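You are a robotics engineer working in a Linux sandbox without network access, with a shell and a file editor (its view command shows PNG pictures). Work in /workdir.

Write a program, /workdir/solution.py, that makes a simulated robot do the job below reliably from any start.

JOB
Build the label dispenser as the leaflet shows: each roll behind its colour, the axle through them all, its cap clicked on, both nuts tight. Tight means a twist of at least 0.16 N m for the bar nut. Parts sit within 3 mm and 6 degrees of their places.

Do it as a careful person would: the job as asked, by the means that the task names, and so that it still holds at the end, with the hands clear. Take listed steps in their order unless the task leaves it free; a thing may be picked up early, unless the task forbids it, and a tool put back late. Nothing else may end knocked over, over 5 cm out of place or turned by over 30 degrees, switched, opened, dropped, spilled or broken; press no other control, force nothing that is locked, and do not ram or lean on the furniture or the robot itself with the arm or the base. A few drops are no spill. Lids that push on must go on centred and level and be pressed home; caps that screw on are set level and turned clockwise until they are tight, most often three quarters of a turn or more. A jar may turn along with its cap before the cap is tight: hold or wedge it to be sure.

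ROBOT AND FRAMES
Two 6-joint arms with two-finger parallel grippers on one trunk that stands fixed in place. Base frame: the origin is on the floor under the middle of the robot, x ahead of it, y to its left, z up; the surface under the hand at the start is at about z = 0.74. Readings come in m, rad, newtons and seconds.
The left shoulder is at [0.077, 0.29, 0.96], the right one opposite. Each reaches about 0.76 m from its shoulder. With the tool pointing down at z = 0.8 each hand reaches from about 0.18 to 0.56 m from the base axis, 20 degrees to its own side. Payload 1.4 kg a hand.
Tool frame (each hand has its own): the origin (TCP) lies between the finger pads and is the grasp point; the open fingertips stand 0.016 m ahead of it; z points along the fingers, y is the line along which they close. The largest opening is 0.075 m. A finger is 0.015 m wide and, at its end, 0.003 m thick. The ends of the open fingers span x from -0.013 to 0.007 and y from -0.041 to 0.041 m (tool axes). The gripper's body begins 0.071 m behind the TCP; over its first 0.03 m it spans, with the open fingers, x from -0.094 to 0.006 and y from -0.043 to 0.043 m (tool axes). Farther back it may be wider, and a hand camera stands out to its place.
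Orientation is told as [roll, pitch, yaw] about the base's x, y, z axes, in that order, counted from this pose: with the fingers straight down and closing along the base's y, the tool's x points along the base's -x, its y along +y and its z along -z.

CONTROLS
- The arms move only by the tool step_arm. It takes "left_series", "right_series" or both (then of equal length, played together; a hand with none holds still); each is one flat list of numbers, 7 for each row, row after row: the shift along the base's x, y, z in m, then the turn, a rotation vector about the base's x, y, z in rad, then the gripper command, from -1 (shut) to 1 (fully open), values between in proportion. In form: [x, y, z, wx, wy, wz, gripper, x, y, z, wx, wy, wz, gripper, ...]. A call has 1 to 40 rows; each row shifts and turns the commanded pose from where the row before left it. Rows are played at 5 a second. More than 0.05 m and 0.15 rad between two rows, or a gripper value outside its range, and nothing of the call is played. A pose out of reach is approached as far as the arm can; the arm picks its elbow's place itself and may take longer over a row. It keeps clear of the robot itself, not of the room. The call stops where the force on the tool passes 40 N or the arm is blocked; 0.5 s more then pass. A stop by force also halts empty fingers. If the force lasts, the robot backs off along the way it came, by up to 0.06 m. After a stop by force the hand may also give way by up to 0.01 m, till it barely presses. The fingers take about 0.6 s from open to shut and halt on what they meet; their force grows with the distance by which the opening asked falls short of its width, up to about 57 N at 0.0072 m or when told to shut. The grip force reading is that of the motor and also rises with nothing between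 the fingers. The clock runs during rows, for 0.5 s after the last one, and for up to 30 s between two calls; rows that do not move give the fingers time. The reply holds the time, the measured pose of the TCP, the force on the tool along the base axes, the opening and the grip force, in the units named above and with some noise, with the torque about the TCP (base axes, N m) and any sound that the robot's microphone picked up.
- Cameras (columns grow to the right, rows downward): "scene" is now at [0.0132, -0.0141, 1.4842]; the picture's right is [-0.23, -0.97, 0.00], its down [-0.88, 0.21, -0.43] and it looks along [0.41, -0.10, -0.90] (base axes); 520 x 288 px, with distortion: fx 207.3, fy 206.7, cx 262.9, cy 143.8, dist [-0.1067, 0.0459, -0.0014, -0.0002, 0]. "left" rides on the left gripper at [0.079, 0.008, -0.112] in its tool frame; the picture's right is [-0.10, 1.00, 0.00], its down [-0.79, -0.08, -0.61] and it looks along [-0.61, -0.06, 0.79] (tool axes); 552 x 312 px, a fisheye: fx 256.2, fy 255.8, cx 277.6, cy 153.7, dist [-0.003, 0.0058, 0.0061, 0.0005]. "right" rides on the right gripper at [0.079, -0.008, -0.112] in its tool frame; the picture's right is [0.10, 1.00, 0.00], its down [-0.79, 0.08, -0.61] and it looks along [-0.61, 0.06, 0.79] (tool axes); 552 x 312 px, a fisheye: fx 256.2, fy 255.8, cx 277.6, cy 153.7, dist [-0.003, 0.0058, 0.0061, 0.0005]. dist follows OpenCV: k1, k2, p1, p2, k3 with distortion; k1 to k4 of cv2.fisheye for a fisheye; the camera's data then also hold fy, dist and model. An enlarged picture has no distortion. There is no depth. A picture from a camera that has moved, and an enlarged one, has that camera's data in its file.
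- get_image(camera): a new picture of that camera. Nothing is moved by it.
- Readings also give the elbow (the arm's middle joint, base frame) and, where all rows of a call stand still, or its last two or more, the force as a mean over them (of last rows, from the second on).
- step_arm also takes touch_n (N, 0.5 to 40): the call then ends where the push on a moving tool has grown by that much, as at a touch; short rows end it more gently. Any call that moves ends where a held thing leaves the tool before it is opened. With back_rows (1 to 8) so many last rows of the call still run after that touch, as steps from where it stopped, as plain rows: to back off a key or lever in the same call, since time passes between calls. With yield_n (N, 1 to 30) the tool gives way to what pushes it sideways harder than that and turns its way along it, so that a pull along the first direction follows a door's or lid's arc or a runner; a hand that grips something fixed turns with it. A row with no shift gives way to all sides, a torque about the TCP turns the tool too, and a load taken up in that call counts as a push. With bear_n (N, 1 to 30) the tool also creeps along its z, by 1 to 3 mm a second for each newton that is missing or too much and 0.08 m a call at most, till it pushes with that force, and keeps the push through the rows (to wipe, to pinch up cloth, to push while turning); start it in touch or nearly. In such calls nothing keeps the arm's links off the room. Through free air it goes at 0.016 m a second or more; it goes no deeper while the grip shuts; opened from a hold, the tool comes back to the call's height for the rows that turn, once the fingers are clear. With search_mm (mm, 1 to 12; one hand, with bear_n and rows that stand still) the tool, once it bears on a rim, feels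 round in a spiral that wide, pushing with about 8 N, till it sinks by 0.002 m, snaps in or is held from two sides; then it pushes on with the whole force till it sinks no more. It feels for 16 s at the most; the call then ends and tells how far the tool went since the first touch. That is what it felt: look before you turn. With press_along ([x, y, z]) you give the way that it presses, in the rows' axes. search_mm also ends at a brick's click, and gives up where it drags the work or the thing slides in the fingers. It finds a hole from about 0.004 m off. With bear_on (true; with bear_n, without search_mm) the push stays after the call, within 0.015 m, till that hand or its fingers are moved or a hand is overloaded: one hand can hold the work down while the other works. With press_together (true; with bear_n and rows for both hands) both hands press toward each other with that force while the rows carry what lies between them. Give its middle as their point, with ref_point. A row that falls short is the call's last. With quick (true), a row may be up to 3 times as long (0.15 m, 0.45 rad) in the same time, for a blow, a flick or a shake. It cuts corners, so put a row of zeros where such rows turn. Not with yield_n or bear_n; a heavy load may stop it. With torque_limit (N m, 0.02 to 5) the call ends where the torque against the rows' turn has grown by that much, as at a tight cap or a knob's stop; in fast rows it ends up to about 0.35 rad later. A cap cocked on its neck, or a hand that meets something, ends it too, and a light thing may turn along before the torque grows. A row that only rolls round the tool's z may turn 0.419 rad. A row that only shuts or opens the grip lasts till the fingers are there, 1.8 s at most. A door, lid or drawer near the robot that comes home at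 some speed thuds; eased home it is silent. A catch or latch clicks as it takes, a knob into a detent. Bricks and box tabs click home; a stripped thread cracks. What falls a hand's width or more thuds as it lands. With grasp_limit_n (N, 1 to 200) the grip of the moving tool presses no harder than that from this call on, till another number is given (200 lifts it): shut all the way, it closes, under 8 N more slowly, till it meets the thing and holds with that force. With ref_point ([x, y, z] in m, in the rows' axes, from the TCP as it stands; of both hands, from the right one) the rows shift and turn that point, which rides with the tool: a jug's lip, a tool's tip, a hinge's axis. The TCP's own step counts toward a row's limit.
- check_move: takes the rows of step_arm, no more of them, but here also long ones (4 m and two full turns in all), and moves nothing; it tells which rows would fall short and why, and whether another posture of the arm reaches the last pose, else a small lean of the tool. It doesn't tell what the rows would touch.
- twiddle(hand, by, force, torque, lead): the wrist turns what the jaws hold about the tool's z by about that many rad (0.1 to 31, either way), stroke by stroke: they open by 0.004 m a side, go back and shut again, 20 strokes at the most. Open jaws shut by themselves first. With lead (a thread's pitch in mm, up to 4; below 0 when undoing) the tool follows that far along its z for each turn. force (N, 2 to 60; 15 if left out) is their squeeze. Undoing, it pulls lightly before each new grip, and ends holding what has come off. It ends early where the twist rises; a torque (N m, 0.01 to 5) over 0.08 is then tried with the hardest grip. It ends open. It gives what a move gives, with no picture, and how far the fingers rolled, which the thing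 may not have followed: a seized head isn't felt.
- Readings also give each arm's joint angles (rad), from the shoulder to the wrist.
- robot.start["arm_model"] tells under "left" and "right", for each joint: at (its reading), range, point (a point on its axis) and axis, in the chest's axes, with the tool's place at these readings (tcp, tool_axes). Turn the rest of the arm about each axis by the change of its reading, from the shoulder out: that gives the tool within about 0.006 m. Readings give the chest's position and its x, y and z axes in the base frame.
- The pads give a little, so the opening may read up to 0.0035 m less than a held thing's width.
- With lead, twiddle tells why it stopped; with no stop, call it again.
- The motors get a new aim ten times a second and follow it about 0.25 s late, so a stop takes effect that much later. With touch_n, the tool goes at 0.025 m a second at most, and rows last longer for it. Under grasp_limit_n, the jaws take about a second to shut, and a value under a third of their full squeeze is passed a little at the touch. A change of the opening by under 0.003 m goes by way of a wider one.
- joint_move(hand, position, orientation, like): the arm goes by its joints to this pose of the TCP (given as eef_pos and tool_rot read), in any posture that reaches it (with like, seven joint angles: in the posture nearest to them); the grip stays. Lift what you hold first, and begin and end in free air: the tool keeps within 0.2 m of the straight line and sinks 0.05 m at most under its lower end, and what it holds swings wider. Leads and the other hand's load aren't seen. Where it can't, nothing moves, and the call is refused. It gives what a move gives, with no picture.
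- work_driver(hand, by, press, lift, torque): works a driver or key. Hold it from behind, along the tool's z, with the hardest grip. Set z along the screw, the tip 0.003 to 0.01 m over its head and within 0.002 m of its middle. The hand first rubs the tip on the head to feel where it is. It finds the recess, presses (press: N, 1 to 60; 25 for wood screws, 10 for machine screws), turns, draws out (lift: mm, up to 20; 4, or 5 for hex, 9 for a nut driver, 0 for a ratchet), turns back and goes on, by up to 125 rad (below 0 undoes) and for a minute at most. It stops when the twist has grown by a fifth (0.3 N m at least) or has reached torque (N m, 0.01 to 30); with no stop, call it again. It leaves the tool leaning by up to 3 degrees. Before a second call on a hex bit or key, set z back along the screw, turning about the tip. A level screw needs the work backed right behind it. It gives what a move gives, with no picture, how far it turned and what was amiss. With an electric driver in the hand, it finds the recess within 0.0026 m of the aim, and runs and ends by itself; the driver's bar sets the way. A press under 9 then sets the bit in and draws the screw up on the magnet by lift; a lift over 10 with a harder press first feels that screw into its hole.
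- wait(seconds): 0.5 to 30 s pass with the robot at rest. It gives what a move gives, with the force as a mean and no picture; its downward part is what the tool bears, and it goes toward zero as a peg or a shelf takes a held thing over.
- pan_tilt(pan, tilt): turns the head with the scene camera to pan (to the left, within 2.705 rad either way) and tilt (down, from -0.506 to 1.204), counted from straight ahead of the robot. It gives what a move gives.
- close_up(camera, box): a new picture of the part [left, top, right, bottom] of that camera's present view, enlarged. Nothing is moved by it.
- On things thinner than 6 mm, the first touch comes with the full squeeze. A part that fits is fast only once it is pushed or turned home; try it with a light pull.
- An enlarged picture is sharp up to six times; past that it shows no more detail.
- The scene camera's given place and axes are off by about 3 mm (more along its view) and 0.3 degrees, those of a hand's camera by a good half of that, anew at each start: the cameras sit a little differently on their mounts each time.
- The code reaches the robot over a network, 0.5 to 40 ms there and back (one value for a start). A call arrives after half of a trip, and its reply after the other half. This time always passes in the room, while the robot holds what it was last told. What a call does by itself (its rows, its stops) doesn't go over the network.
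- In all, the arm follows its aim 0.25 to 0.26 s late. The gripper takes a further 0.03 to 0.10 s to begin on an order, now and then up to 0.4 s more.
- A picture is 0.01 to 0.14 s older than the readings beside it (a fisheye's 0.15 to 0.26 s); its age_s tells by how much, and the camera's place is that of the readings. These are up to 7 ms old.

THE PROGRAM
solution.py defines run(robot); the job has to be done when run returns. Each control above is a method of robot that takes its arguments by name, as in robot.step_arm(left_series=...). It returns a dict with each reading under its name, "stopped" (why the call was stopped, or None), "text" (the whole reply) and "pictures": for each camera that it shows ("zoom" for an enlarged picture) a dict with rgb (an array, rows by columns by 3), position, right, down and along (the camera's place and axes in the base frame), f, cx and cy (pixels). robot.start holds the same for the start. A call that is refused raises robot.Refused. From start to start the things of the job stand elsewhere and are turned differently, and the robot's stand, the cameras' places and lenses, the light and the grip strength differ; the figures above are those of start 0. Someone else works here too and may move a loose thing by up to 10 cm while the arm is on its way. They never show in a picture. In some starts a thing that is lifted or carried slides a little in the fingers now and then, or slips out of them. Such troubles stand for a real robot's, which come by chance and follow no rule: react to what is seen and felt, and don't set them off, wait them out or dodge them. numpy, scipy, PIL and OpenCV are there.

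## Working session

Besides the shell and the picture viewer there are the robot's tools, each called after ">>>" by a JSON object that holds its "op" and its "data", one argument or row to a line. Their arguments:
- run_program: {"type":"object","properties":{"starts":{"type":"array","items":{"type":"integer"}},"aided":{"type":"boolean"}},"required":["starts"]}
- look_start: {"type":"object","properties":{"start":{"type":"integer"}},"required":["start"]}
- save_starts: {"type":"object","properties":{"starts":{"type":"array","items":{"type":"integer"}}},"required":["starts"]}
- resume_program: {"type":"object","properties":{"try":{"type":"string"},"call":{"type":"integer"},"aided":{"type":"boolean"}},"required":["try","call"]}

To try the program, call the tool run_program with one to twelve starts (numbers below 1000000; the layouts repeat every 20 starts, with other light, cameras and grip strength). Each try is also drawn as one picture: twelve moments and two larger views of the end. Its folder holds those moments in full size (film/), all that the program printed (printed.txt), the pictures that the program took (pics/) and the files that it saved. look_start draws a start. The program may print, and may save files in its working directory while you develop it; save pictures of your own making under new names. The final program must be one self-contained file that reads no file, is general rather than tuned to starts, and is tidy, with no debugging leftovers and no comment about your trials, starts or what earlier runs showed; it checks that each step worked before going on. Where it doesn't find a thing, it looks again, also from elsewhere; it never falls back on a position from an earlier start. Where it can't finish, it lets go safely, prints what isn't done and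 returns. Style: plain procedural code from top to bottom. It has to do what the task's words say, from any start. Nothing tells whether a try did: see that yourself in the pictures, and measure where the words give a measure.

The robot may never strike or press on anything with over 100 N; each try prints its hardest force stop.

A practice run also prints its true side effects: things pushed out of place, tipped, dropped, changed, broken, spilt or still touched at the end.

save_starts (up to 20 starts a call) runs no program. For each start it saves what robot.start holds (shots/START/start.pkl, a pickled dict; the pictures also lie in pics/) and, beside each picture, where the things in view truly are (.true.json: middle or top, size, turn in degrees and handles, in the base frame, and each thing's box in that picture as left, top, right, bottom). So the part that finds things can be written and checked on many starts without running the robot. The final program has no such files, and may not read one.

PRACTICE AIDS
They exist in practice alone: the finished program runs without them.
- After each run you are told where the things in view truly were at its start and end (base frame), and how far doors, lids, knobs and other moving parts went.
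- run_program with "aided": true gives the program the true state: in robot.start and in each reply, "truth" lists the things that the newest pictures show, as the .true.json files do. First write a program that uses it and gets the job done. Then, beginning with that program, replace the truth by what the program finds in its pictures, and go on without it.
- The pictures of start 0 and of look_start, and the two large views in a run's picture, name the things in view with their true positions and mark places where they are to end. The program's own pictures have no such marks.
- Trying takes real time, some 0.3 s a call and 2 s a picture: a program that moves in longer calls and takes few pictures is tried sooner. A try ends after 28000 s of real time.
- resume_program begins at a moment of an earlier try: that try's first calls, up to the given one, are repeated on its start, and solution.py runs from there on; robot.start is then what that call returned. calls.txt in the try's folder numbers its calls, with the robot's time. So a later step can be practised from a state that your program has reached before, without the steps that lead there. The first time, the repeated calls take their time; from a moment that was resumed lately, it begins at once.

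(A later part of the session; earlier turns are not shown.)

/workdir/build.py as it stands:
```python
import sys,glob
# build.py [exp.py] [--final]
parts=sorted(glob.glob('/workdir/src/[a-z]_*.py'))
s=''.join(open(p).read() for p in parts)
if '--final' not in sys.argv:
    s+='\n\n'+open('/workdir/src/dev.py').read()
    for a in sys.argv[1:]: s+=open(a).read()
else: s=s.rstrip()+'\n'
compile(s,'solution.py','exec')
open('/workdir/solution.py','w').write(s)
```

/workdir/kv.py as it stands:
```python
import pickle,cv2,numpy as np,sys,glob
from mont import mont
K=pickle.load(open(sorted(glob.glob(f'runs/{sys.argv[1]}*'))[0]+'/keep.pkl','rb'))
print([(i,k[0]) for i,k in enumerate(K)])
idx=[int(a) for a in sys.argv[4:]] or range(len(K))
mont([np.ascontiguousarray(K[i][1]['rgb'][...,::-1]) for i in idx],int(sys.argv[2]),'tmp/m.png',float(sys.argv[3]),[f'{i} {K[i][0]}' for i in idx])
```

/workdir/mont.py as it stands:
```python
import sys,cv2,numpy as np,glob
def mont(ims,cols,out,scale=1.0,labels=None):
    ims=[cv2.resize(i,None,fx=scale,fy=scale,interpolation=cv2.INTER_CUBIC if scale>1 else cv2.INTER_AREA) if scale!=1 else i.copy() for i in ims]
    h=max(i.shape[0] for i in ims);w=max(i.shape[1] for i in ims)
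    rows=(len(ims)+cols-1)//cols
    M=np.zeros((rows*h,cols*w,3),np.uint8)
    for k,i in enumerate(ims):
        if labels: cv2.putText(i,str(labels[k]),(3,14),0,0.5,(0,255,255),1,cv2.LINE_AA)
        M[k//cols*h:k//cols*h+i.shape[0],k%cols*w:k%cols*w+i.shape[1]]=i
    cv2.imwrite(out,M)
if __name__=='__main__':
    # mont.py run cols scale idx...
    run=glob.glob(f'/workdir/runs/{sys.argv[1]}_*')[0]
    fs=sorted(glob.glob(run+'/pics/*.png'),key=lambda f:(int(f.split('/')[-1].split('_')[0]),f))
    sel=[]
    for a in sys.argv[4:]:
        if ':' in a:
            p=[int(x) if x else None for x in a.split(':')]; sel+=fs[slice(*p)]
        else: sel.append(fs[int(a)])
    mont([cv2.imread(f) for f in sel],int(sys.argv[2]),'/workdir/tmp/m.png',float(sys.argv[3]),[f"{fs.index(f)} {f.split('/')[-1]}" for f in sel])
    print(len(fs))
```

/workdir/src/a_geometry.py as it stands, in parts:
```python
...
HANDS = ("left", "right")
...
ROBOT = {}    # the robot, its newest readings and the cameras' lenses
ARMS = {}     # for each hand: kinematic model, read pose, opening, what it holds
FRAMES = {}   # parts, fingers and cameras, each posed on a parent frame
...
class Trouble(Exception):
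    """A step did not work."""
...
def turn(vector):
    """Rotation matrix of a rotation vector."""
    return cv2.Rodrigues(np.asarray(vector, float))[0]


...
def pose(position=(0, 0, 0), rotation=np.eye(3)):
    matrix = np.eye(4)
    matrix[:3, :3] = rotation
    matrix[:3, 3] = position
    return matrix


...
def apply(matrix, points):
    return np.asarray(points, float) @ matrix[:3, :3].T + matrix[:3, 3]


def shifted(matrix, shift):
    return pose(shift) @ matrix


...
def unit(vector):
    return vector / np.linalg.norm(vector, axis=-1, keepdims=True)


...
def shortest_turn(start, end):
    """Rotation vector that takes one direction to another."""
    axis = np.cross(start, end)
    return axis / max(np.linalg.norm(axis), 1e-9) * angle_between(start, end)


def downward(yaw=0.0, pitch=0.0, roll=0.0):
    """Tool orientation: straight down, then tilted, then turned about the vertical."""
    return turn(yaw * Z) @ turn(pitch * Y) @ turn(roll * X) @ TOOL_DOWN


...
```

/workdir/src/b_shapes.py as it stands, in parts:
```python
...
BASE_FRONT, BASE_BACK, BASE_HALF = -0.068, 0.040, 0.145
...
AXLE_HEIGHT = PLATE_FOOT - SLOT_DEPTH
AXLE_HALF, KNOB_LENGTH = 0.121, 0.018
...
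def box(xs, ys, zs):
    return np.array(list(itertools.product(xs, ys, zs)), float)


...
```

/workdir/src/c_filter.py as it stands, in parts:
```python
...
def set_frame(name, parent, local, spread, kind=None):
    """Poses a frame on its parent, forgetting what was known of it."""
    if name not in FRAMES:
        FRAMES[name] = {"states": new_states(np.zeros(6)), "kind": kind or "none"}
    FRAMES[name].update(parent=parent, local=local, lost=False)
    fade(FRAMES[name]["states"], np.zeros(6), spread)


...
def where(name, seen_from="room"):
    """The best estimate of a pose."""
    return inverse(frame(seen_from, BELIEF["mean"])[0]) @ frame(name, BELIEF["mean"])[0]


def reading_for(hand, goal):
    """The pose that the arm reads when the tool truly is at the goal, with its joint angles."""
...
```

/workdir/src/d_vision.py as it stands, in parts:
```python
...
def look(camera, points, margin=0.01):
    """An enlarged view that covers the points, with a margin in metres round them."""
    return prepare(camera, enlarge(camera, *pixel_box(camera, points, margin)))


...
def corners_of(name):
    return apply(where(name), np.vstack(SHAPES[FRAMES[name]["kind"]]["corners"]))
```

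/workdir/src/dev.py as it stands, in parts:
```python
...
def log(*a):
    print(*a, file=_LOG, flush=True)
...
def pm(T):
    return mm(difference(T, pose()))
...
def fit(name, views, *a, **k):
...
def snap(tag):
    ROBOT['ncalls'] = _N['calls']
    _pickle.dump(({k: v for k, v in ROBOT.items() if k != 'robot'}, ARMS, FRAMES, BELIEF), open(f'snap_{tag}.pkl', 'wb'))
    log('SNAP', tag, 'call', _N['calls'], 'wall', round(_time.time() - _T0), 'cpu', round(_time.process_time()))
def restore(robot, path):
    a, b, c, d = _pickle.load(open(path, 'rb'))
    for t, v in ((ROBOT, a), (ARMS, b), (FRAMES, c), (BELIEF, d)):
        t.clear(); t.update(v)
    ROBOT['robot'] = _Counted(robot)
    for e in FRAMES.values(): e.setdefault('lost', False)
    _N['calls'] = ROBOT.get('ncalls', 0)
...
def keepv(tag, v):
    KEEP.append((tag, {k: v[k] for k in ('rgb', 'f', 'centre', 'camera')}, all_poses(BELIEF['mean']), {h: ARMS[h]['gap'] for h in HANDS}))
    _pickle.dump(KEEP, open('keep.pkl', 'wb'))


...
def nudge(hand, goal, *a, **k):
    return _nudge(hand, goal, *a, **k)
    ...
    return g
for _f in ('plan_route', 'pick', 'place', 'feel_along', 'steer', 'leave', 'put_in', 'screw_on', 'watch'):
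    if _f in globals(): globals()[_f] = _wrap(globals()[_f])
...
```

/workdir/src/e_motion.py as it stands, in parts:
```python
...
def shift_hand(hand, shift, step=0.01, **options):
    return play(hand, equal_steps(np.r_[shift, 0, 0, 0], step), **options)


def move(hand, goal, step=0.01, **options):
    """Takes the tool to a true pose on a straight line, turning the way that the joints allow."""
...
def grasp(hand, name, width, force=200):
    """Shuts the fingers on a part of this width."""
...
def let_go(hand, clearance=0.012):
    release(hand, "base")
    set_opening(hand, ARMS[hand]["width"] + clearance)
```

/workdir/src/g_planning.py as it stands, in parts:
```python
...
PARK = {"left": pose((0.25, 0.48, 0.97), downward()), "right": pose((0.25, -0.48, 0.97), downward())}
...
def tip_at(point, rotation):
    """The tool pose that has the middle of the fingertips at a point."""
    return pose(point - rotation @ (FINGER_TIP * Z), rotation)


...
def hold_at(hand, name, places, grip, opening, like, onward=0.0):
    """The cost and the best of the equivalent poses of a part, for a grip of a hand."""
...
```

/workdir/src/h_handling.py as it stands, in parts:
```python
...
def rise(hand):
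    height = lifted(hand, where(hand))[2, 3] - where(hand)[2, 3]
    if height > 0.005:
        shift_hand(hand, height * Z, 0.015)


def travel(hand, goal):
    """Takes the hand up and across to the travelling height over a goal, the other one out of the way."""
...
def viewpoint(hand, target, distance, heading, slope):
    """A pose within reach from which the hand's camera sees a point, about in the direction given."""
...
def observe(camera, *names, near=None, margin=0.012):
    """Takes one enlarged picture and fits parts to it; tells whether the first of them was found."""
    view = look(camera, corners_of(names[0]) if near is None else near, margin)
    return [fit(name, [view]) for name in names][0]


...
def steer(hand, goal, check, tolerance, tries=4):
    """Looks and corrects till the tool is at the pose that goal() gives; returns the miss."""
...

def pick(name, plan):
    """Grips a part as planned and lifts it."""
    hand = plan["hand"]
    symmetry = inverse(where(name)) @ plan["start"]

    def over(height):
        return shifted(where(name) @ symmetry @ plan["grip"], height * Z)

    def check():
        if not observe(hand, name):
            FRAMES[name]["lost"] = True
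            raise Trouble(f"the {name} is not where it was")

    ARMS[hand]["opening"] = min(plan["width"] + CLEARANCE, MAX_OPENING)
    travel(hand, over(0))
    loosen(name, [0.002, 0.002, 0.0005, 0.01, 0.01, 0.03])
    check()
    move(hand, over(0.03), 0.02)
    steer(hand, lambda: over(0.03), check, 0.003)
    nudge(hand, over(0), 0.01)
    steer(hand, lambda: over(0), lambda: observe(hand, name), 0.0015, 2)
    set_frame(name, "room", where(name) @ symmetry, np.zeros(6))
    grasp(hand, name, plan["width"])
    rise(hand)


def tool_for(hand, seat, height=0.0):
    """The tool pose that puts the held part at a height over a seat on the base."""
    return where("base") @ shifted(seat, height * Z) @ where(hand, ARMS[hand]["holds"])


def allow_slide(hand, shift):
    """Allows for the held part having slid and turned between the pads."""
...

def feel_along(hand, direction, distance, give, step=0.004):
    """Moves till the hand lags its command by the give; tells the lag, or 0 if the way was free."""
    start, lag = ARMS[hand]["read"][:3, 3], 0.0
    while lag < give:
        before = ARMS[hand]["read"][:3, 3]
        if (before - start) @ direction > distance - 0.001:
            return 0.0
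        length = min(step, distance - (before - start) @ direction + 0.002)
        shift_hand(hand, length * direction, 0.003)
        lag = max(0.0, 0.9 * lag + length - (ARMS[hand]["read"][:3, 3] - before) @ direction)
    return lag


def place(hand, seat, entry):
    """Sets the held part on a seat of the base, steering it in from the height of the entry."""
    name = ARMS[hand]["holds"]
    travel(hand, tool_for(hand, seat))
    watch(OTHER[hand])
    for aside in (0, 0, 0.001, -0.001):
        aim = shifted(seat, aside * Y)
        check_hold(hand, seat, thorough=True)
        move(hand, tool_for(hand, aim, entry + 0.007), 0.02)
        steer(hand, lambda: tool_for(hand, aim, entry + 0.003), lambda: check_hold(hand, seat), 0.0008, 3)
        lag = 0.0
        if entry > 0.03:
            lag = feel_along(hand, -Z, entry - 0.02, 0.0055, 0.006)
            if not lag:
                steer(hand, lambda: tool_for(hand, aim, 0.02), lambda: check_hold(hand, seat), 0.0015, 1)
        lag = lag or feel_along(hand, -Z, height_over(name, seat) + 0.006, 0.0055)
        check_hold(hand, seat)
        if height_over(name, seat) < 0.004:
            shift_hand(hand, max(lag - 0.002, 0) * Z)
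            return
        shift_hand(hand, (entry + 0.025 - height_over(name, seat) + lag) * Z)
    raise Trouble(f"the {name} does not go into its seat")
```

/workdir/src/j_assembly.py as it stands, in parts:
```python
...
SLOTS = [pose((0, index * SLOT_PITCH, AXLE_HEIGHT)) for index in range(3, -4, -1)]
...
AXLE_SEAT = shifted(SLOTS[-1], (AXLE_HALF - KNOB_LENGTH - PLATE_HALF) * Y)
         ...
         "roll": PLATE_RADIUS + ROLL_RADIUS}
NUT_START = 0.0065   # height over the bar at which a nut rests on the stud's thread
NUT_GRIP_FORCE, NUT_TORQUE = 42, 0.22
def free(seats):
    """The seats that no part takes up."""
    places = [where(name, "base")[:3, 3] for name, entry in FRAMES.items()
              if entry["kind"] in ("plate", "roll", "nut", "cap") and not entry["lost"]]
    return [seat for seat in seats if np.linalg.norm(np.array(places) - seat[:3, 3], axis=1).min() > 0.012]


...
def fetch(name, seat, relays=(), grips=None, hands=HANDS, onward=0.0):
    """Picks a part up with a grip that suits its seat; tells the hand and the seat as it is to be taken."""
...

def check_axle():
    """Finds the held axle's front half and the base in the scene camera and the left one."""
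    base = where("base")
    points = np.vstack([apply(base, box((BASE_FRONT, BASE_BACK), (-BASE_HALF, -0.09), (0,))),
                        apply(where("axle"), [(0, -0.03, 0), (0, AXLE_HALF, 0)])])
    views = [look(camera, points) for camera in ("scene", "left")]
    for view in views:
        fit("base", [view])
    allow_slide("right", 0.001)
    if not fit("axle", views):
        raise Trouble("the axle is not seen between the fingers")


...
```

View /workdir/tmp/m.png

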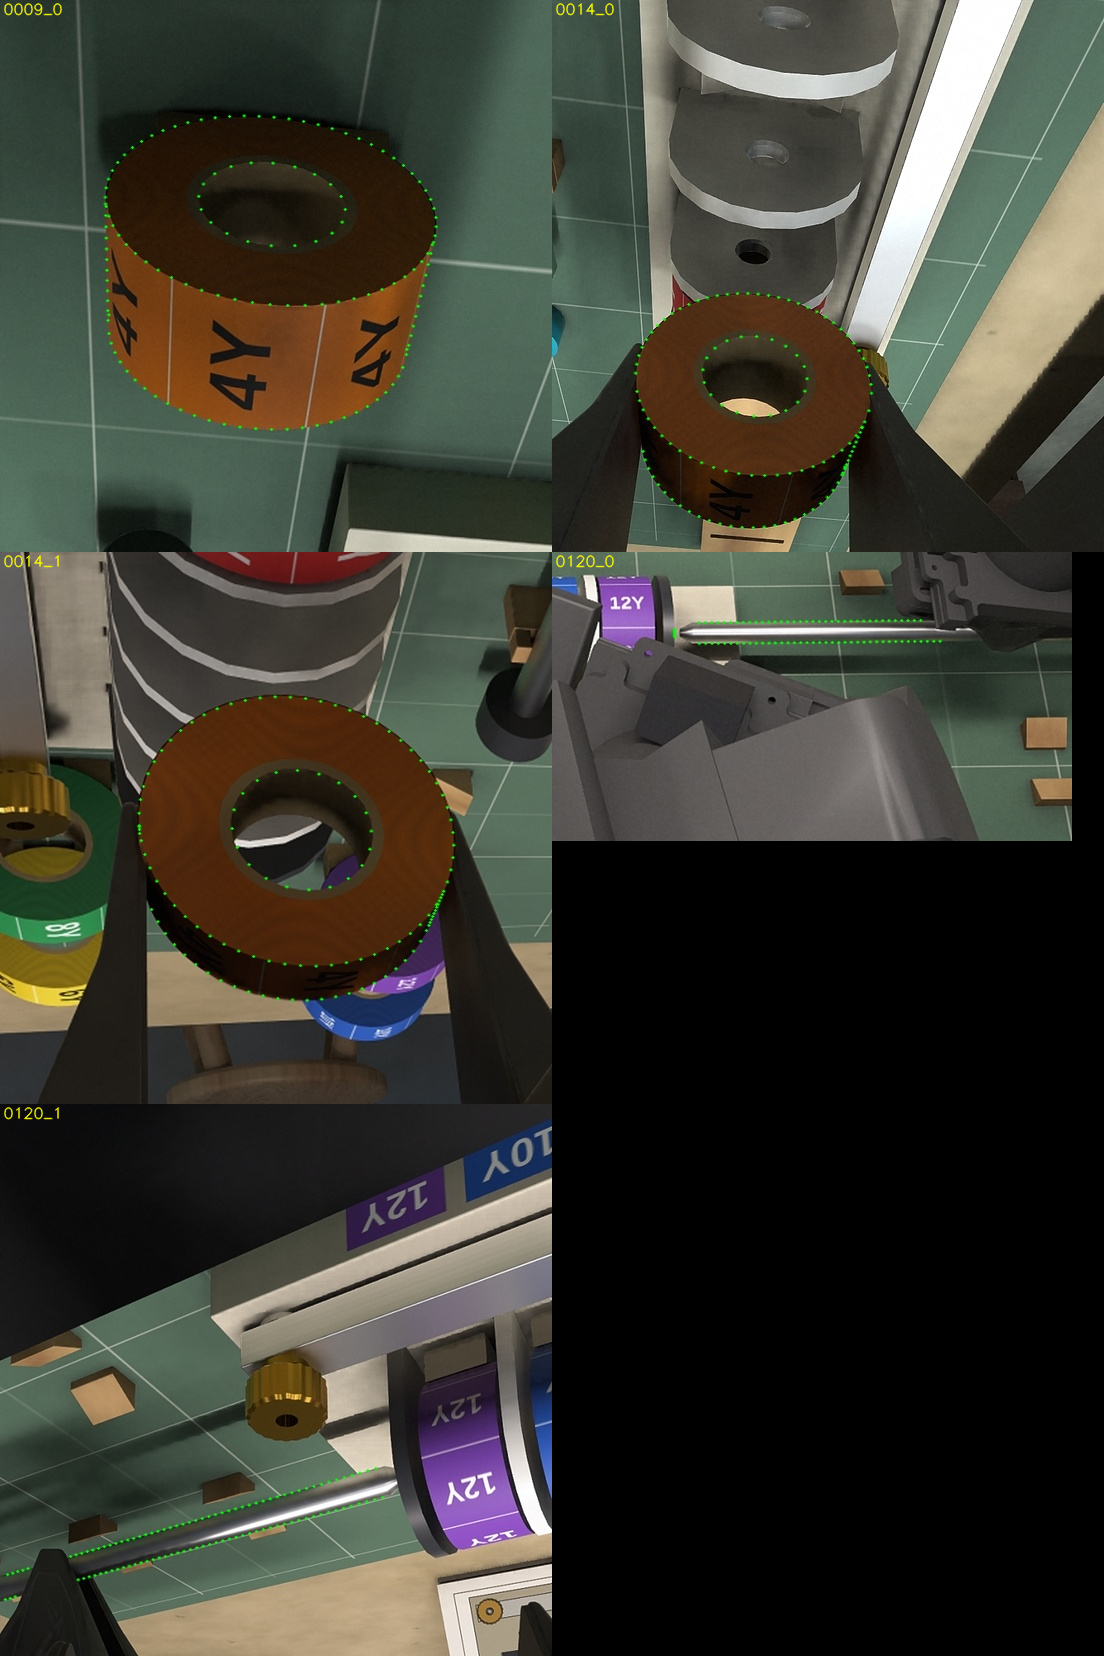

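```bash
cd /workdir && python - <<'EOF'
import re
p='src/h_handling.py'; s=open(p).read()
old=s[s.index('def feel_along'):s.index('def place(')]
new='''def feel_along(hand, direction, distance, give, step=0.004):
    """Moves till the hand lags its command by the give; tells the lag, or 0 if the way was free."""
    ends = [reading_for(hand, shifted(where(hand), length * direction))[0] for length in (0, 0.02)]
    direction = unit(ends[1][:3, 3] - ends[0][:3, 3])
    start, lag = ARMS[hand]["read"][:3, 3], 0.0
    while lag < give:
        before = ARMS[hand]["read"][:3, 3]
        if (before - start) @ direction > distance - 0.001:
            return 0.0
        length = min(step, distance - (before - start) @ direction + 0.002)
        shift_hand(hand, length * direction, 0.003)
        lag = max(0.0, 0.9 * lag + length - (ARMS[hand]["read"][:3, 3] - before) @ direction)
    return lag


'''
s=s.replace(old,new); open(p,'w').write(s)
p='src/j_assembly.py'; s=open(p).read()
s=s[:s.index('def check_axle')]
s+='''def check_axle(*cameras):
    """Finds the base and the held axle anew."""
    points = np.vstack([apply(where("base"), box((BASE_FRONT, BASE_BACK), (-BASE_HALF, -0.09), (0,))),
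                        apply(where("axle"), [(0, -AXLE_HALF, 0), (0, 0, 0)])])
    views = [look(camera, points) for camera in cameras]
    for camera, view in zip(cameras, views):
        if camera in HANDS:
            fit("base", [view])
    allow_slide("right", 0.0005)
    if not fit("axle", views):
        raise Trouble("the axle is not seen between the fingers")


def in_line(y):
    """The axle's pose when it lies along the plates' holes with its middle at y."""
    rotation = where("axle", "base")[:3, :3]
    return pose((0, y, AXLE_HEIGHT), turn(shortest_turn(rotation[:, 1], Y)) @ rotation)


def feed_axle(end):
    """Slides the held axle on to a place, keeping the hand in line so that the axle does not bind."""
    along = where("base")[:3, 1]
    for _ in range(12):
        now = where("axle", "base")[1, 3]
        tr()
        if now > end - 0.0012:
            return
        nudge("right", tool_for("right", in_line(now)))
        lag = feel_along("right", along, min(end - now, 0.034), 0.007, 0.007)
        if lag:
            shift_hand("right", -(lag + 0.008) * along)
        check_axle("right", "scene")
    raise Trouble("the axle does not slide through")


def start_axle():
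    """Feeds the axle in from the right by its shaft, till it rests in the plates by itself."""
    before = shifted(SLOTS[-1], -(AXLE_HALF + 0.008) * Y)
    seat = fetch("axle", before, hands=["right"], onward=0.135)[1]
    travel("right", tool_for("right", seat))
    travel("left", viewpoint("left", apply(where("base"), (0, -0.15, AXLE_HEIGHT)), 0.33, -0.5, 0.5))
    observe("left", "base")
    move("right", tool_for("right", shifted(seat, -0.008 * Y), 0.004), 0.02)
    steer("right", lambda: tool_for("right", seat), lambda: check_axle("right", "left"), 0.001)
    travel("left", PARK["left"])
    feed_axle(before[1, 3] + 0.135)
    let_go("right")
    rise("right")


def finish_axle():
    """Grips the axle's knob and slides it home; the hand stays on the knob."""
    set_frame("axle", "base", pose((0, where("axle", "base")[1, 3], AXLE_HEIGHT)), [0.001, 0.002, 0.001, 0.01, 0, 0.01])
    onward = AXLE_SEAT[1, 3] - where("axle", "base")[1, 3]
    start = hold_at("right", "axle", [where("axle")], KNOB_GRIP, 0.03, PARK["right"], onward)[1]
    if start is None:
        raise Trouble("the right hand does not reach the axle's knob")
    take("axle", {"hand": "right", "grip": KNOB_GRIP, "width": 0.024, "start": start})
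    check_axle("right", "scene")
    feed_axle(AXLE_SEAT[1, 3])
'''
s=s.replace('NUT_START =','KNOB_GRIP = tip_at((0, KNOB_LENGTH - AXLE_HALF - 0.008, -0.004), downward(np.pi / 2, -0.75))\nNUT_START =',1)
s=s.replace('''        pick(name, plan)
''','''        take(name, plan)
        rise(plan["hand"])
''')
open(p,'w').write(s)
p='src/h_handling.py'; s=open(p).read()
s=s.replace('''def pick(name, plan):
    """Grips a part as planned and lifts it."""''','''def take(name, plan):
    """Grips a part as planned."""''').replace('''    grasp(hand, name, plan["width"])
    rise(hand)
''','''    grasp(hand, name, plan["width"])
''')
open(p,'w').write(s)
p='src/dev.py'; s=open(p).read()
s=s.replace("'plan_route', 'pick',","'plan_route', 'take', 'feed_axle',")
s+='''
def tr(pic=True):
    if 'truth' not in ROBOT and 'truth' not in ROBOT['robot'].start: return
    if pic: ROBOT['robot'].get_image(camera='scene')
    T = ROBOT['truth']; y0 = ROBOT.get('y0', 0.0)
    def row(sel, off):
        out = []
        for t in sorted(T, key=lambda t: -t['centre'][1]):
            if sel(t['name']):
                y = (t['centre'][1] - y0) * 1e3
                out.append(f"{(y - off + 17) % 34 - 17:+.0f}/{(t['centre'][2] * 1e3) % 100:.0f}/{t['tilt']}")
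        return ' '.join(out)
    log('   TRUE plates', row(lambda n: n in ('divider', 'end plate'), 0), ' rolls', row(lambda n: 'roll' in n, 17), [(t['name'], t['centre'], t['tilt']) for t in T if 'axle' in t['name']])
    if 'axle' in FRAMES: log('      est axle', pm(where('axle', 'base')))
'''
open(p,'w').write(s)
EOF
cat > exp11.py <<'EOF'


def run(robot):
    restore(robot,'/workdir/runs/019_start3/snap_purple.pkl')
    tr()
    start_axle(); snap('half'); tr()
    finish_axle(); snap('knob'); tr()
    keepv('end',look('scene',corners_of('base'),0.01)); keepv('end',look('right',corners_of('base'),0.01))
EOF
python build.py exp11.py
```

```text
(no output)
```

>>> {"op": "resume_program", "data": {
  "try": "019_start3",
  "call": 963,
  "aided": true
}}

```text
start 3: the program ran to its end; ended at 1131 s after 105 calls; force stops 0; side effects: ld axle is still touched; picture: runs/020_start3/film.png
truly, at the start (base frame, m): end plate middle [0.307, 0.332, 0.787], turned -90.0 degrees; divider middle [0.307, 0.406, 0.787], turned -90.0 degrees; divider middle [0.307, 0.184, 0.787], turned -90.0 degrees; divider middle [0.307, 0.295, 0.787], turned -90.0 degrees; divider middle [0.307, 0.369, 0.787], turned -90.0 degrees; divider middle [0.307, 0.258, 0.787], turned -90.0 degrees; end plate middle [0.307, 0.221, 0.787], turned -90.0 degrees; red label roll middle [0.282, -0.375, 0.779], turned -51.0 degrees; orange label roll middle [0.397, -0.215, 0.779], turned -51.0 degrees; yellow label roll middle [0.282, -0.295, 0.779], turned -51.0 degrees; green label roll middle [0.282, -0.215, 0.779], turned -51.0 degrees; blue label roll middle [0.397, -0.375, 0.779], turned -51.0 degrees; purple label roll middle [0.397, -0.295, 0.779], turned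 -51.0 degrees; axle middle [0.417, -0.004, 0.768], turned -19.0 degrees; guide bar middle [0.469, 0.0, 0.765], turned -90.0 degrees; axle cap middle [0.432, 0.16, 0.759], turned 33.0 degrees
truly, at the end (base frame, m): end plate middle [0.332, 0.104, 0.793], turned -90.0 degrees; divider middle [0.332, 0.068, 0.793], turned -90.0 degrees; divider middle [0.332, -0.066, 0.793], turned -90.0 degrees; divider middle [0.332, 0.002, 0.793], turned -90.0 degrees; divider middle [0.332, 0.036, 0.793], turned -90.0 degrees; divider middle [0.332, -0.034, 0.793], turned -90.0 degrees; end plate middle [0.332, -0.1, 0.793], turned -90.0 degrees; red label roll middle [0.332, 0.086, 0.801], turned 0.0 degrees; orange label roll middle [0.332, 0.053, 0.801], turned 0.0 degrees; yellow label roll middle [0.332, 0.019, 0.801], turned 0.0 degrees; green label roll middle [0.332, -0.015, 0.801], turned 0.0 degrees; blue label roll middle [0.332, -0.049, 0.801], turned 0.0 degrees; purple label roll middle [0.332, -0.083, 0.801], turned 0.0 degrees; axle middle [0.332, -0.002, 0.801], turned 140.0 degrees; guide bar middle [0.28, 0.001, 0.779], turned -90.0 degrees; axle cap middle [0.432, 0.16, 0.759], turned 33.0 degrees
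```

```bash
cd /workdir && cut -c1-260 runs/020_start3/log.txt | grep -v "^#.*n=4 d=\[ *[-0-9.]* *[67]\.[0-9]* " | tail -95; python kv.py 020 2 1.2
```

```text
#977 t=1055.1 step_arm right n=11 d=[ -83.12 -233.7     2.03    0.24   -0.64   -0.68]  p [0.3304, -0.2727, 0.8671] F [4.2, -0.2, -1.1] M [-0.04, -0.01, -0.05] gap 0.009 
#978 t=1058.2 step_arm left n=12 d=[-170.17 -340.45  -47.86   -1.56    7.66   33.58]  p [0.1974, -0.0737, 0.9185] F [-0.4, 2.5, -1.3] M [-0.03, 0.03, -0.06] gap 0.0749 
   fit6 base ['l'] ok 0.736 159 2.39 moved [ 1.  -1.7  2.4 -0.7 -0.1  0.4]
#980 t=1059.7 step_arm right n=4 d=[ -0.86  -5.34 -56.3    0.11  -0.12   0.33]  p [0.3267, -0.2785, 0.8105] F [-2.2, 0.9, 0.4] M [-0.04, 0.05, -0.03] gap 0.009 
>> steer right . . 0.001
   fit7 base ['r'] FAIL  moved [-0. -0.  0. -0. -0.  0.]
   fit8 base ['l'] ok 0.93 57 3.89 moved [-0.3 -0.2  0.9 -0.2  0.   0.1]
   fit9 axle ['r', 'l'] ok 0.894 292 1.53 moved [ 0.7 -0.2  1.4  0.7 -0.  -0. ]
#983 t=1061.6 step_arm right n=4 d=[ 2.7   8.53 -5.07 -0.82 -0.14  0.44]  p [0.3303, -0.2681, 0.8054] F [-1.3, -1.4, -1.1] M [0.05, 0.02, 0.02] gap 0.009 
   fit10 base ['r'] FAIL  moved [-0.  0.  0.  0.  0.  0.]
   fit11 base ['l'] ok 0.962 53 0.776 moved [-0.1  0.1  0.1 -0.   0.  -0. ]
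   fit12 axle ['r', 'l'] ok 0.83 283 1.33 moved [ 0.   0.   0.2  0.1 -0.2 -0. ]
#986 t=1062.9 step_arm right n=2 d=[-0.63 -0.95  0.31 -0.55  0.12 -0.24]  p [0.3302, -0.2698, 0.8054] F [-0.6, -0.4, 0.3] M [0.07, 0.0, 0.05] gap 0.009 
   fit13 base ['r'] FAIL  moved [-0.  0.  0.  0. -0.  0.]
   fit14 base ['l'] ok 0.942 52 0.368 moved [-0.  0.  0. -0.  0. -0.]
   fit15 axle ['r', 'l'] ok 0.86 285 0.312 moved [-0.  0. -0.  0. -0.  0.]
   steer -> 0.4
#989 t=1067.3 step_arm left n=17 d=[ 41.14 551.89  52.02   8.49  39.37  22.76]  p [0.2412, 0.4777, 0.969] F [-2.7, -3.6, -2.4] M [-0.01, -0.05, 0.03] gap 0.0749 
>> feed_axle -0.096
   TRUE plates +0/93/0 +0/93/0 +0/93/0 +0/93/0 +0/93/0 +0/93/0 +0/93/0  rolls +0/1/90 +2/1/90 +2/1/90 +2/1/90 +2/1/90 +1/1/90 [('axle', [0.332, -0.231, 0.8], 90), ('axle cap', [0.432, 0.16, 0.759], 0)]
      est axle [   0.98 -231.21   29.82    0.12   -0.24    0.18]
#991 t=1068.3 step_arm right n=2 d=[-1.11  0.04  0.26 -0.12  0.   -0.18]  p [0.3289, -0.2692, 0.8056] F [3.7, -0.7, -2.9] M [0.05, -0.01, 0.01] gap 0.009 
>> feel_along right . 0.034 0.007 0.007
   feel_along -> 0.0
   fit16 base ['r'] FAIL  moved [-0.  0.  0.  0.  0.  0.]
   fit17 axle ['r', 's'] ok 0.844 179 1.37 moved [-0.   0.1  0.4  0.8 -0.4  0. ]
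   TRUE plates +0/93/0 +0/93/0 +0/93/0 +0/93/0 +0/93/0 +0/93/0 +2/93/3  rolls +0/1/90 +2/1/90 +2/1/90 +2/1/90 +2/1/90 +1/1/90 [('axle', [0.33, -0.197, 0.801], 90), ('axle cap', [0.432, 0.16, 0.759], 0)]
      est axle [  -1.83 -196.28   30.73    0.37   -0.39   -0.  ]
#1000 t=1076.1 step_arm right n=2 d=[ 1.83 -0.   -0.47 -0.37  0.01  0.  ]  p [0.33, -0.2332, 0.8064] F [-2.1, 0.0, 0.1] M [0.02, -0.05, 0.02] gap 0.009 
>> feel_along right . 0.034 0.007 0.007
   feel_along -> 0.0
   fit18 base ['r'] ok 1 29 1.19 moved [-0.5 -0.8 -1.4 -0.2 -0.   0.1]
   fit19 axle ['r', 's'] ok 0.792 159 2.68 moved [-0.1 -0.4 -1.2 -0.8  0.6  0. ]
   TRUE plates +0/93/0 +0/93/0 +0/93/0 +0/93/0 +0/93/0 +0/93/0 +2/93/4  rolls +0/1/90 +2/1/90 +2/1/90 +2/1/90 +2/1/90 +2/1/90 [('axle', [0.332, -0.163, 0.8], 90), ('axle cap', [0.432, 0.16, 0.759], 0)]
      est axle [   0.38 -161.73   29.42   -0.17    0.21    0.  ]
#1009 t=1084.0 step_arm right n=2 d=[-0.38 -0.01  0.46  0.17 -0.   -0.  ]  p [0.33, -0.1993, 0.8061] F [1.1, -1.1, 0.1] M [0.03, 0.06, 0.02] gap 0.009 
>> feel_along right . 0.034 0.007 0.007
   feel_along -> 0.0
   fit20 base ['r'] ok 1 45 0.93 moved [-0.2  0.4  0.8  0.1  0.   0. ]
   fit21 axle ['r', 's'] ok 0.771 144 1.63 moved [-0.   0.5  0.6  0.8 -0.4  0. ]
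   TRUE plates +0/93/0 +0/93/0 +0/93/0 +0/93/0 +0/93/0 +0/93/0 +2/93/4  rolls +0/1/90 +2/1/90 +2/1/90 +2/1/90 +2/1/90 +2/1/90 [('axle', [0.332, -0.13, 0.8], 90), ('axle cap', [0.432, 0.16, 0.759], 0)]
      est axle [   0.31 -128.23   29.82    0.4    -0.45    0.08]
#1018 t=1091.9 step_arm right n=2 d=[-0.36  0.05  0.46 -0.4   0.01 -0.08]  p [0.3291, -0.1644, 0.8067] F [-2.6, -2.6, 0.9] M [0.1, 0.04, 0.0] gap 0.009 
>> feel_along right . 0.03222540824972389 0.007 0.007
   feel_along -> 0.0
   fit22 base ['r'] ok 1 62 1 moved [ 0.3  0.4  0.8  0.  -0.  -0.1]
   fit23 axle ['r', 's'] ok 0.686 159 1.46 moved [-0.   0.   0.6  0.8 -0.1  0. ]
   TRUE plates +0/93/0 +0/93/0 +0/93/0 +2/93/4 +0/93/0 +0/93/0 +2/93/4  rolls +0/1/90 +2/1/90 +2/1/90 +2/1/90 +2/1/90 +2/1/90 [('axle', [0.332, -0.096, 0.8], 90), ('axle cap', [0.432, 0.16, 0.759], 0)]
      est axle [  0.32 -94.23  30.17   0.58  -0.74   0.22]
#1027 t=1100.0 step_arm right n=2 d=[0. 0. 0. 0. 0. 0.]  p [0.3288, -0.1309, 0.8064] F [-1.6, -1.9, 0.1] M [0.01, 0.04, 0.08] gap 0.0212 
#1028 t=1101.6 step_arm right n=5 d=[ 0.    0.   55.72  0.    0.    0.  ]  p [0.3292, -0.1305, 0.8617] F [0.6, -0.8, -2.6] M [0.02, -0.05, 0.05] gap 0.0212 
SNAP half call 1028 wall 221 cpu 6
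   TRUE plates +0/93/0 +0/93/0 +0/93/0 +2/94/3 +1/93/0 +0/93/0 +2/93/4  rolls +0/1/90 +2/1/90 +2/1/90 +2/1/90 +2/1/90 +2/1/90 [('axle', [0.332, -0.097, 0.8], 89), ('axle cap', [0.432, 0.16, 0.759], 0)]
      est axle [  0.32 -94.23  30.17   0.58  -0.74   0.22]
>> take axle .
#1030 t=1103.1 step_arm right n=5 d=[ -0.13 -84.26  -0.43  29.84   0.3    0.24]  p [0.3311, -0.2158, 0.8612] F [0.2, -0.1, 1.7] M [-0.03, 0.01, -0.02] gap 0.04 
   fit24 axle ['r'] ok 0.842 114 1.87 moved [-0.2 -4.3 -0.6  0.9  0.   0.2]
#1032 t=1104.5 step_arm right n=3 d=[ -1.21  -3.18 -25.62   1.57  -0.01   0.46]  p [0.3295, -0.2193, 0.8369] F [0.3, 0.7, 1.8] M [-0.06, 0.03, -0.01] gap 0.04 
>> steer right . . 0.003
   fit25 axle ['r'] ok 0.864 110 1.01 moved [ 0.5 -1.  -0.6 -0.1  0.  -0.2]
   steer -> 1.07
#1034 t=1106.3 step_arm right n=5 d=[  0.61  -0.88 -31.4    0.09  -0.36  -0.25]  p [0.3297, -0.22, 0.8054] F [-0.6, 1.1, 2.4] M [-0.04, 0.02, -0.02] gap 0.04 
>> steer right . . 0.0015 2
   fit26 axle ['r'] ok 0.823 62 0.821 moved [ 0.1 -0.1  0.3  0.2  0.  -0.1]
   steer -> 0.2
#1036 t=1107.6 step_arm right n=2 d=[0. 0. 0. 0. 0. 0.] {'grasp_limit_n': 200} p [0.3296, -0.2201, 0.8053] F [-0.2, 0.3, 2.1] M [-0.06, 0.04, 0.0] gap 0.0223 
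   fit27 base ['r'] ok 1 59 1.52 moved [ 0.  -1.3 -1.  -0.2 -0.  -0.1]
   fit28 axle ['r', 's'] ok 0.808 146 1.66 moved [ 0.1  1.6  0.7  0.6 -0.   0.1]
>> feed_axle -0.0015000000000000152
   TRUE plates +0/93/0 +0/93/0 +0/93/0 +2/94/3 +0/93/0 +0/93/0 +2/93/4  rolls +0/1/90 +2/1/90 +2/1/90 +2/1/90 +2/1/90 +2/1/90 [('axle', [0.332, -0.097, 0.8], 89), ('axle cap', [0.432, 0.16, 0.759], 0)]
      est axle [ -0.46 -94.64  31.3    1.83   0.2    0.33]
#1040 t=1109.2 step_arm right n=3 d=[-0.24  0.19  2.67 -1.83  0.04 -0.33]  p [0.3286, -0.2181, 0.8066] F [1.4, -0.5, -2.1] M [0.07, -0.02, 0.06] gap 0.0223 
>> feel_along right . 0.034 0.007 0.007
   feel_along -> 0.0
   fit29 base ['r'] ok 0.987 78 1.13 moved [-1.1  1.2  0.7  0.1 -0.   0.2]
   fit30 axle ['r', 's'] ok 0.792 120 0.573 moved [ 0.  -0.2 -0.4 -0.2 -0.  -0. ]
   TRUE plates +0/93/0 +0/93/0 +2/93/4 +2/93/4 +1/93/0 +0/93/0 +2/93/5  rolls +0/1/90 +2/1/90 +2/1/90 +2/1/90 +2/1/90 +3/1/90 [('axle', [0.332, -0.063, 0.801], 90), ('axle cap', [0.432, 0.16, 0.759], 0)]
      est axle [ -0.16 -60.61  30.77   0.91   0.1   -0.04]
#1049 t=1117.1 step_arm right n=2 d=[ 0.24  0.1   1.2  -0.91  0.02  0.04]  p [0.329, -0.1821, 0.8087] F [1.2, -0.2, -2.5] M [0.18, -0.01, 0.05] gap 0.0223 
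>> feel_along right . 0.034 0.007 0.007
   feel_along -> 0.0
   fit31 base ['r'] ok 1 87 1.31 moved [-0.8  1.3  0.8  0.1  0.1  0.1]
   fit32 axle ['r', 's'] ok 0.74 96 0.759 moved [ 0.   0.1  0.7  0.3  0.  -0. ]
   TRUE plates +0/93/0 +2/93/4 +2/93/4 +2/93/4 +0/93/0 +2/93/3 +2/93/4  rolls +1/1/88 +2/1/90 +2/1/90 +2/1/90 +2/1/90 +2/1/90 [('axle', [0.332, -0.029, 0.801], 90), ('axle cap', [0.432, 0.16, 0.759], 0)]
      est axle [ -0.84 -27.05  31.4    0.33   0.17  -0.18]
#1058 t=1125.0 step_arm right n=2 d=[ 1.24  0.02 -0.69 -0.33  0.01  0.19]  p [0.3293, -0.148, 0.8096] F [-2.3, -1.4, 0.8] M [0.18, -0.01, 0.11] gap 0.0223 
>> feel_along right . 0.025548091954615007 0.007 0.007
   feel_along -> 0.0
   fit33 base ['r'] ok 0.976 84 1.69 moved [-0.2  0.8  1.2  0.1  0.1  0. ]
   fit34 axle ['r', 's'] ok 0.541 37 0.795 moved [ 0.   0.4  0.9  0.5 -0.  -0. ]
   TRUE plates +2/93/4 +0/93/1 +2/93/4 +2/93/4 +0/93/0 +2/93/4 +2/93/4  rolls +1/1/90 +2/1/90 +2/1/90 +2/1/90 +2/1/90 +2/1/90 [('axle', [0.332, -0.002, 0.801], 90), ('axle cap', [0.432, 0.16, 0.759], 0)]
      est axle [-0.06  1.14 30.83  0.5  -0.07  0.18]
SNAP knob call 1065 wall 269 cpu 8
   TRUE plates +2/93/4 +0/93/1 +2/93/4 +2/93/4 +0/93/0 +2/93/4 +2/93/4  rolls +1/1/90 +2/1/90 +2/1/90 +2/1/90 +2/1/90 +2/1/90 [('axle', [0.332, -0.002, 0.801], 90), ('axle cap', [0.432, 0.16, 0.759], 0)]
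      est axle [-0.06  1.14 30.83  0.5  -0.07  0.18]
[(0, 'end'), (1, 'end')]
```

```bash
cd /workdir && sed -n '/put_in yellow/,/SNAP yellow/p' runs/019_start3/log.txt | cut -c1-210; grep "sits" runs/019_start3/log.txt | tail -5
```

```text
>> put_in yellow roll [ 0. 17. 30.  0.  0.  0.] .
>> plan_route yellow roll [ 0. 17. 30.  0.  0.  0.] . . . 0.0
   plan right 0.61 False from [ 278.39 -305.79  783.89   13.33  -13.58   88.17] to [334.38   5.19 805.88  13.33 -13.58  88.17] 1.0
>> pick yellow roll .
#806 t=880.7 step_arm right n=2 d=[0.   0.   5.29 0.   0.   0.  ]  p [0.3278, 0.05, 0.8682] F [0.8, -0.2, -2.1] M [0.05, 0.01, 0.01] gap 0.0698 
#807 t=883.6 step_arm right n=12 d=[ -50.06 -350.86   -6.36   -1.28    0.2    -0.4 ]  p [0.2753, -0.3026, 0.8646] F [1.6, -0.1, -1.1] M [-0.04, -0.01, -0.03] gap 0.0698 
   fit29 yellow roll ['r'] ok 0.893 140 1.44 moved [ 0.1 -3.5  1.1 -0.4 -0.1  0.6]
#809 t=885.2 step_arm right n=4 d=[  3.37  -0.02 -49.36   0.03  -0.32   0.81]  p [0.2774, -0.3031, 0.8143] F [-1.6, -0.1, 1.0] M [-0.08, 0.06, -0.02] gap 0.0698 
>> steer right . . 0.003
   fit30 yellow roll ['r'] ok 0.846 136 1.8 moved [ 0.5 -0.  -1.   0.   0.  -0. ]
   steer -> 1.59
#811 t=887.0 step_arm right n=5 d=[  1.59   0.11 -30.13   0.01  -0.28   0.3 ]  p [0.2799, -0.3027, 0.7843] F [-0.3, 0.1, 1.8] M [-0.06, 0.05, -0.01] gap 0.0698 
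>> steer right . . 0.0015 2
   fit31 yellow roll ['r'] ok 0.874 135 1.58 moved [ 0.7  0.3 -0.6  0.  -0.   0. ]
   steer -> 0.3
#813 t=888.9 step_arm right n=2 d=[0. 0. 0. 0. 0. 0.] {'grasp_limit_n': 200} p [0.2798, -0.3013, 0.7839] F [3.0, -0.4, 0.4] M [0.01, -0.04, 0.02] gap 0.0529 
#814 t=891.0 step_arm right n=8 d=[ 0.    0.   94.18  0.    0.    0.  ]  p [0.2812, -0.3011, 0.8757] F [0.1, -0.3, -0.3] M [0.04, 0.0, -0.02] gap 0.0529 
>> place right [ 0.08 17.13 30.2  -0.   -0.    0.01] 0.055
#815 t=894.4 step_arm right n=14 d=[ 47.06 318.68   6.84   0.89   0.5   -0.43]  p [0.3268, 0.0182, 0.8846] F [-3.6, -4.2, -1.5] M [0.06, 0.01, 0.04] gap 0.0529 
>> watch left
   fit32 base ['r'] ok 0.966 88 0.326 moved [-0.5  0.1 -0.1 -0.   0.   0.1]
   fit33 yellow roll ['r', 'l'] ok 0.852 244 1.52 moved [ 0.6  0.5 -0.3 -0.7 -0.   0.1]
      at [-0.1   3.18 74.83 -0.12 -0.21  0.58]
#818 t=896.1 step_arm right n=2 d=[  0.38  -3.12 -12.84   0.11   0.2   -0.62]  p [0.3285, 0.0143, 0.8731] F [-0.4, -0.1, 0.4] M [-0.03, 0.01, -0.01] gap 0.0529 
>> steer right . . 0.0008 3
   fit34 base ['r'] ok 0.949 78 1.07 moved [ 0.6 -0.6 -0.6 -0.  -0.  -0.1]
   fit35 yellow roll ['r'] ok 0.918 122 0.607 moved [-0.  -0.1  0.1  0.1 -0.  -0. ]
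      at [ 0.58 -0.31 63.19 -0.11  0.11 -0.05]
#820 t=897.5 step_arm right n=3 d=[-0.58  0.31 -5.2   0.11 -0.11  0.05]  p [0.3273, 0.0138, 0.8677] F [-0.9, 0.0, 1.4] M [0.0, -0.02, -0.01] gap 0.0529 
   fit36 base ['r'] ok 0.988 82 0.959 moved [-0.4  0.6 -0.1  0.   0.   0. ]
   fit37 yellow roll ['r'] ok 0.869 122 0.529 moved [ 0.  -0.1  0.   0.1 -0.   0. ]
      at [-0.25 -1.1  58.03 -0.13  0.11 -0.05]
#822 t=898.7 step_arm right n=2 d=[ 0.26  1.08 -0.04  0.13 -0.11  0.05]  p [0.3268, 0.0147, 0.8669] F [-2.7, -3.3, -0.4] M [-0.01, -0.02, 0.01] gap 0.0529 
   fit38 base ['r'] ok 0.988 81 1.57 moved [-0.6  0.4 -0.1  0.   0.   0.1]
   fit39 yellow roll ['r'] ok 0.844 122 0.39 moved [-0. -0.  0.  0.  0.  0.]
      at [-0.19 -0.93 57.31 -0.14  0.14 -0.12]
#824 t=899.9 step_arm right n=2 d=[ 0.21  0.91  0.68  0.14 -0.15  0.12]  p [0.3271, 0.0158, 0.8661] F [-0.9, -0.7, -1.1] M [0.02, 0.01, 0.02] gap 0.0529 
   fit40 base ['r'] ok 1 80 1.27 moved [-0.1  0.5  0.7  0.  -0.   0.1]
   fit41 yellow roll ['r'] ok 0.861 122 0.296 moved [-0. -0.  0.  0. -0.  0.]
      at [ 0.22 -0.23 56.15  0.16 -0.09 -0.35]
   steer -> 0.93
>> feel_along right . 0.035 0.0055 0.006
#826 t=901.5 step_arm right n=4 d=[ 0.  0. -6.  0.  0.  0.]  p [0.3282, 0.0167, 0.8632] F [0.2, -0.5, 1.6] M [-0.03, 0.05, -0.04] gap 0.0529 
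#827 t=902.8 step_arm right n=4 d=[ 0.  0. -6.  0.  0.  0.]  p [0.3278, 0.0161, 0.856] F [-0.5, -0.3, 0.7] M [-0.03, 0.05, -0.02] gap 0.0529 
#828 t=904.1 step_arm right n=4 d=[ 0.  0. -6.  0.  0.  0.]  p [0.3277, 0.0165, 0.8505] F [-0.6, 0.2, 1.2] M [-0.02, 0.02, 0.0] gap 0.0529 
#829 t=905.4 step_arm right n=4 d=[ 0.  0. -6.  0.  0.  0.]  p [0.3277, 0.0164, 0.8444] F [0.0, -0.1, 1.0] M [-0.05, 0.02, 0.01] gap 0.0529 
#830 t=906.7 step_arm right n=4 d=[ 0.  0. -6.  0.  0.  0.]  p [0.3275, 0.0169, 0.8383] F [-0.9, 0.5, 1.6] M [-0.03, 0.03, 0.01] gap 0.0529 
#831 t=908.0 step_arm right n=4 d=[ 0.  0. -6.  0.  0.  0.]  p [0.3274, 0.0167, 0.8327] F [0.4, -0.5, 1.4] M [-0.04, 0.01, -0.01] gap 0.0529 
#832 t=909.1 step_arm right n=3 d=[ 0.    0.   -3.32  0.    0.    0.  ]  p [0.3281, 0.0167, 0.8289] F [0.1, -0.8, 1.5] M [-0.03, 0.02, 0.01] gap 0.0529 
   feel_along -> 0.0
>> steer right . . 0.0015 1
   fit42 base ['r'] ok 0.966 58 0.821 moved [ 0.2  0.  -0.6 -0.   0.  -0.1]
   fit43 yellow roll ['r'] ok 0.895 86 0.371 moved [-0. -0.  0.  0.  0.  0.]
      at [ 0.83  0.88 19.62  0.29 -0.16 -0.34]
   steer -> 1.16
>> feel_along right . 0.025622945688543945 0.0055
#834 t=910.5 step_arm right n=3 d=[ 0.  0. -4.  0.  0.  0.]  p [0.3269, 0.0156, 0.8248] F [0.3, -0.2, 0.3] M [-0.06, 0.07, -0.01] gap 0.0529 
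#835 t=911.6 step_arm right n=3 d=[ 0.  0. -4.  0.  0.  0.]  p [0.3275, 0.0154, 0.8204] F [1.0, -0.3, 1.1] M [-0.02, 0.05, 0.0] gap 0.0529 
#836 t=912.8 step_arm right n=3 d=[ 0.  0. -4.  0.  0.  0.]  p [0.3272, 0.016, 0.8166] F [-0.5, -1.9, 0.9] M [-0.01, 0.0, -0.03] gap 0.0529 
#837 t=913.9 step_arm right n=3 d=[ 0.  0. -4.  0.  0.  0.]  p [0.3273, 0.0163, 0.8129] F [-1.0, 0.2, 1.6] M [-0.03, 0.07, -0.01] gap 0.0529 
#838 t=915.0 step_arm right n=3 d=[ 0.  0. -4.  0.  0.  0.]  p [0.3272, 0.0167, 0.8098] F [-0.9, -0.4, 1.4] M [-0.07, 0.04, -0.02] gap 0.0529 
#839 t=916.1 step_arm right n=3 d=[ 0.  0. -4.  0.  0.  0.]  p [0.3275, 0.0166, 0.8085] F [-3.5, -4.3, 9.9] M [-0.13, -0.1, 0.06] gap 0.0529 
#840 t=917.2 step_arm right n=3 d=[ 0.  0. -4.  0.  0.  0.]  p [0.3278, 0.016, 0.8075] F [0.2, -0.5, 18.1] M [-0.21, -0.03, 0.01] gap 0.0529 
   feel_along -> 6.51
   fit44 base ['r'] ok 0.968 31 0.773 moved [-0.7 -1.  -0.8 -0.2  0.2 -0. ]
   fit45 yellow roll ['r'] ok 0.861 36 0.579 moved [ 0. -0.  0.  0.  0.  0.]
      at [ 0.67  1.2  -1.23  0.44 -0.23 -0.33]
#842 t=918.5 step_arm right n=2 d=[0.   0.   4.51 0.   0.   0.  ]  p [0.3273, 0.0171, 0.8087] F [1.3, -0.2, 9.5] M [-0.16, -0.06, 0.05] gap 0.0529 
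>> leave right
#843 t=919.6 step_arm right n=2 d=[0. 0. 0. 0. 0. 0.]  p [0.3269, 0.0165, 0.8054] F [0.2, -0.9, 2.4] M [-0.03, 0.0, -0.01] gap 0.0648 
#844 t=921.1 step_arm right n=5 d=[ 0.    0.   59.65  0.    0.    0.  ]  p [0.3282, 0.0178, 0.8616] F [-0.3, 0.0, -2.6] M [0.03, -0.01, 0.03] gap 0.0648 
   fit46 base ['r'] ok 0.991 116 0.863 moved [-0.1  1.1  0.8  0.1 -0.1  0.2]
   fit47 yellow roll ['r'] ok 0.911 79 0.94 moved [-0.8  0.   0.1 -0.3 -0.   0.4]
   sits yellow roll True [ 0.16  1.74  0.23  0.2  -0.41  0.1 ]
SNAP yellow call 845 wall 790 cpu 10
   sits orange roll True [ 0.29  1.61  0.41  0.28 -0.77 -0.05]
   sits yellow roll True [ 0.16  1.74  0.23  0.2  -0.41  0.1 ]
   sits green roll True [ 0.65  2.47  1.96  3.92  0.21 -0.49]
   sits blue roll True [ 0.29  0.99  0.96  0.17 -0.38 -0.17]
   sits purple roll True [ 0.06  0.18  1.5   0.17 -0.23  0.01]
```

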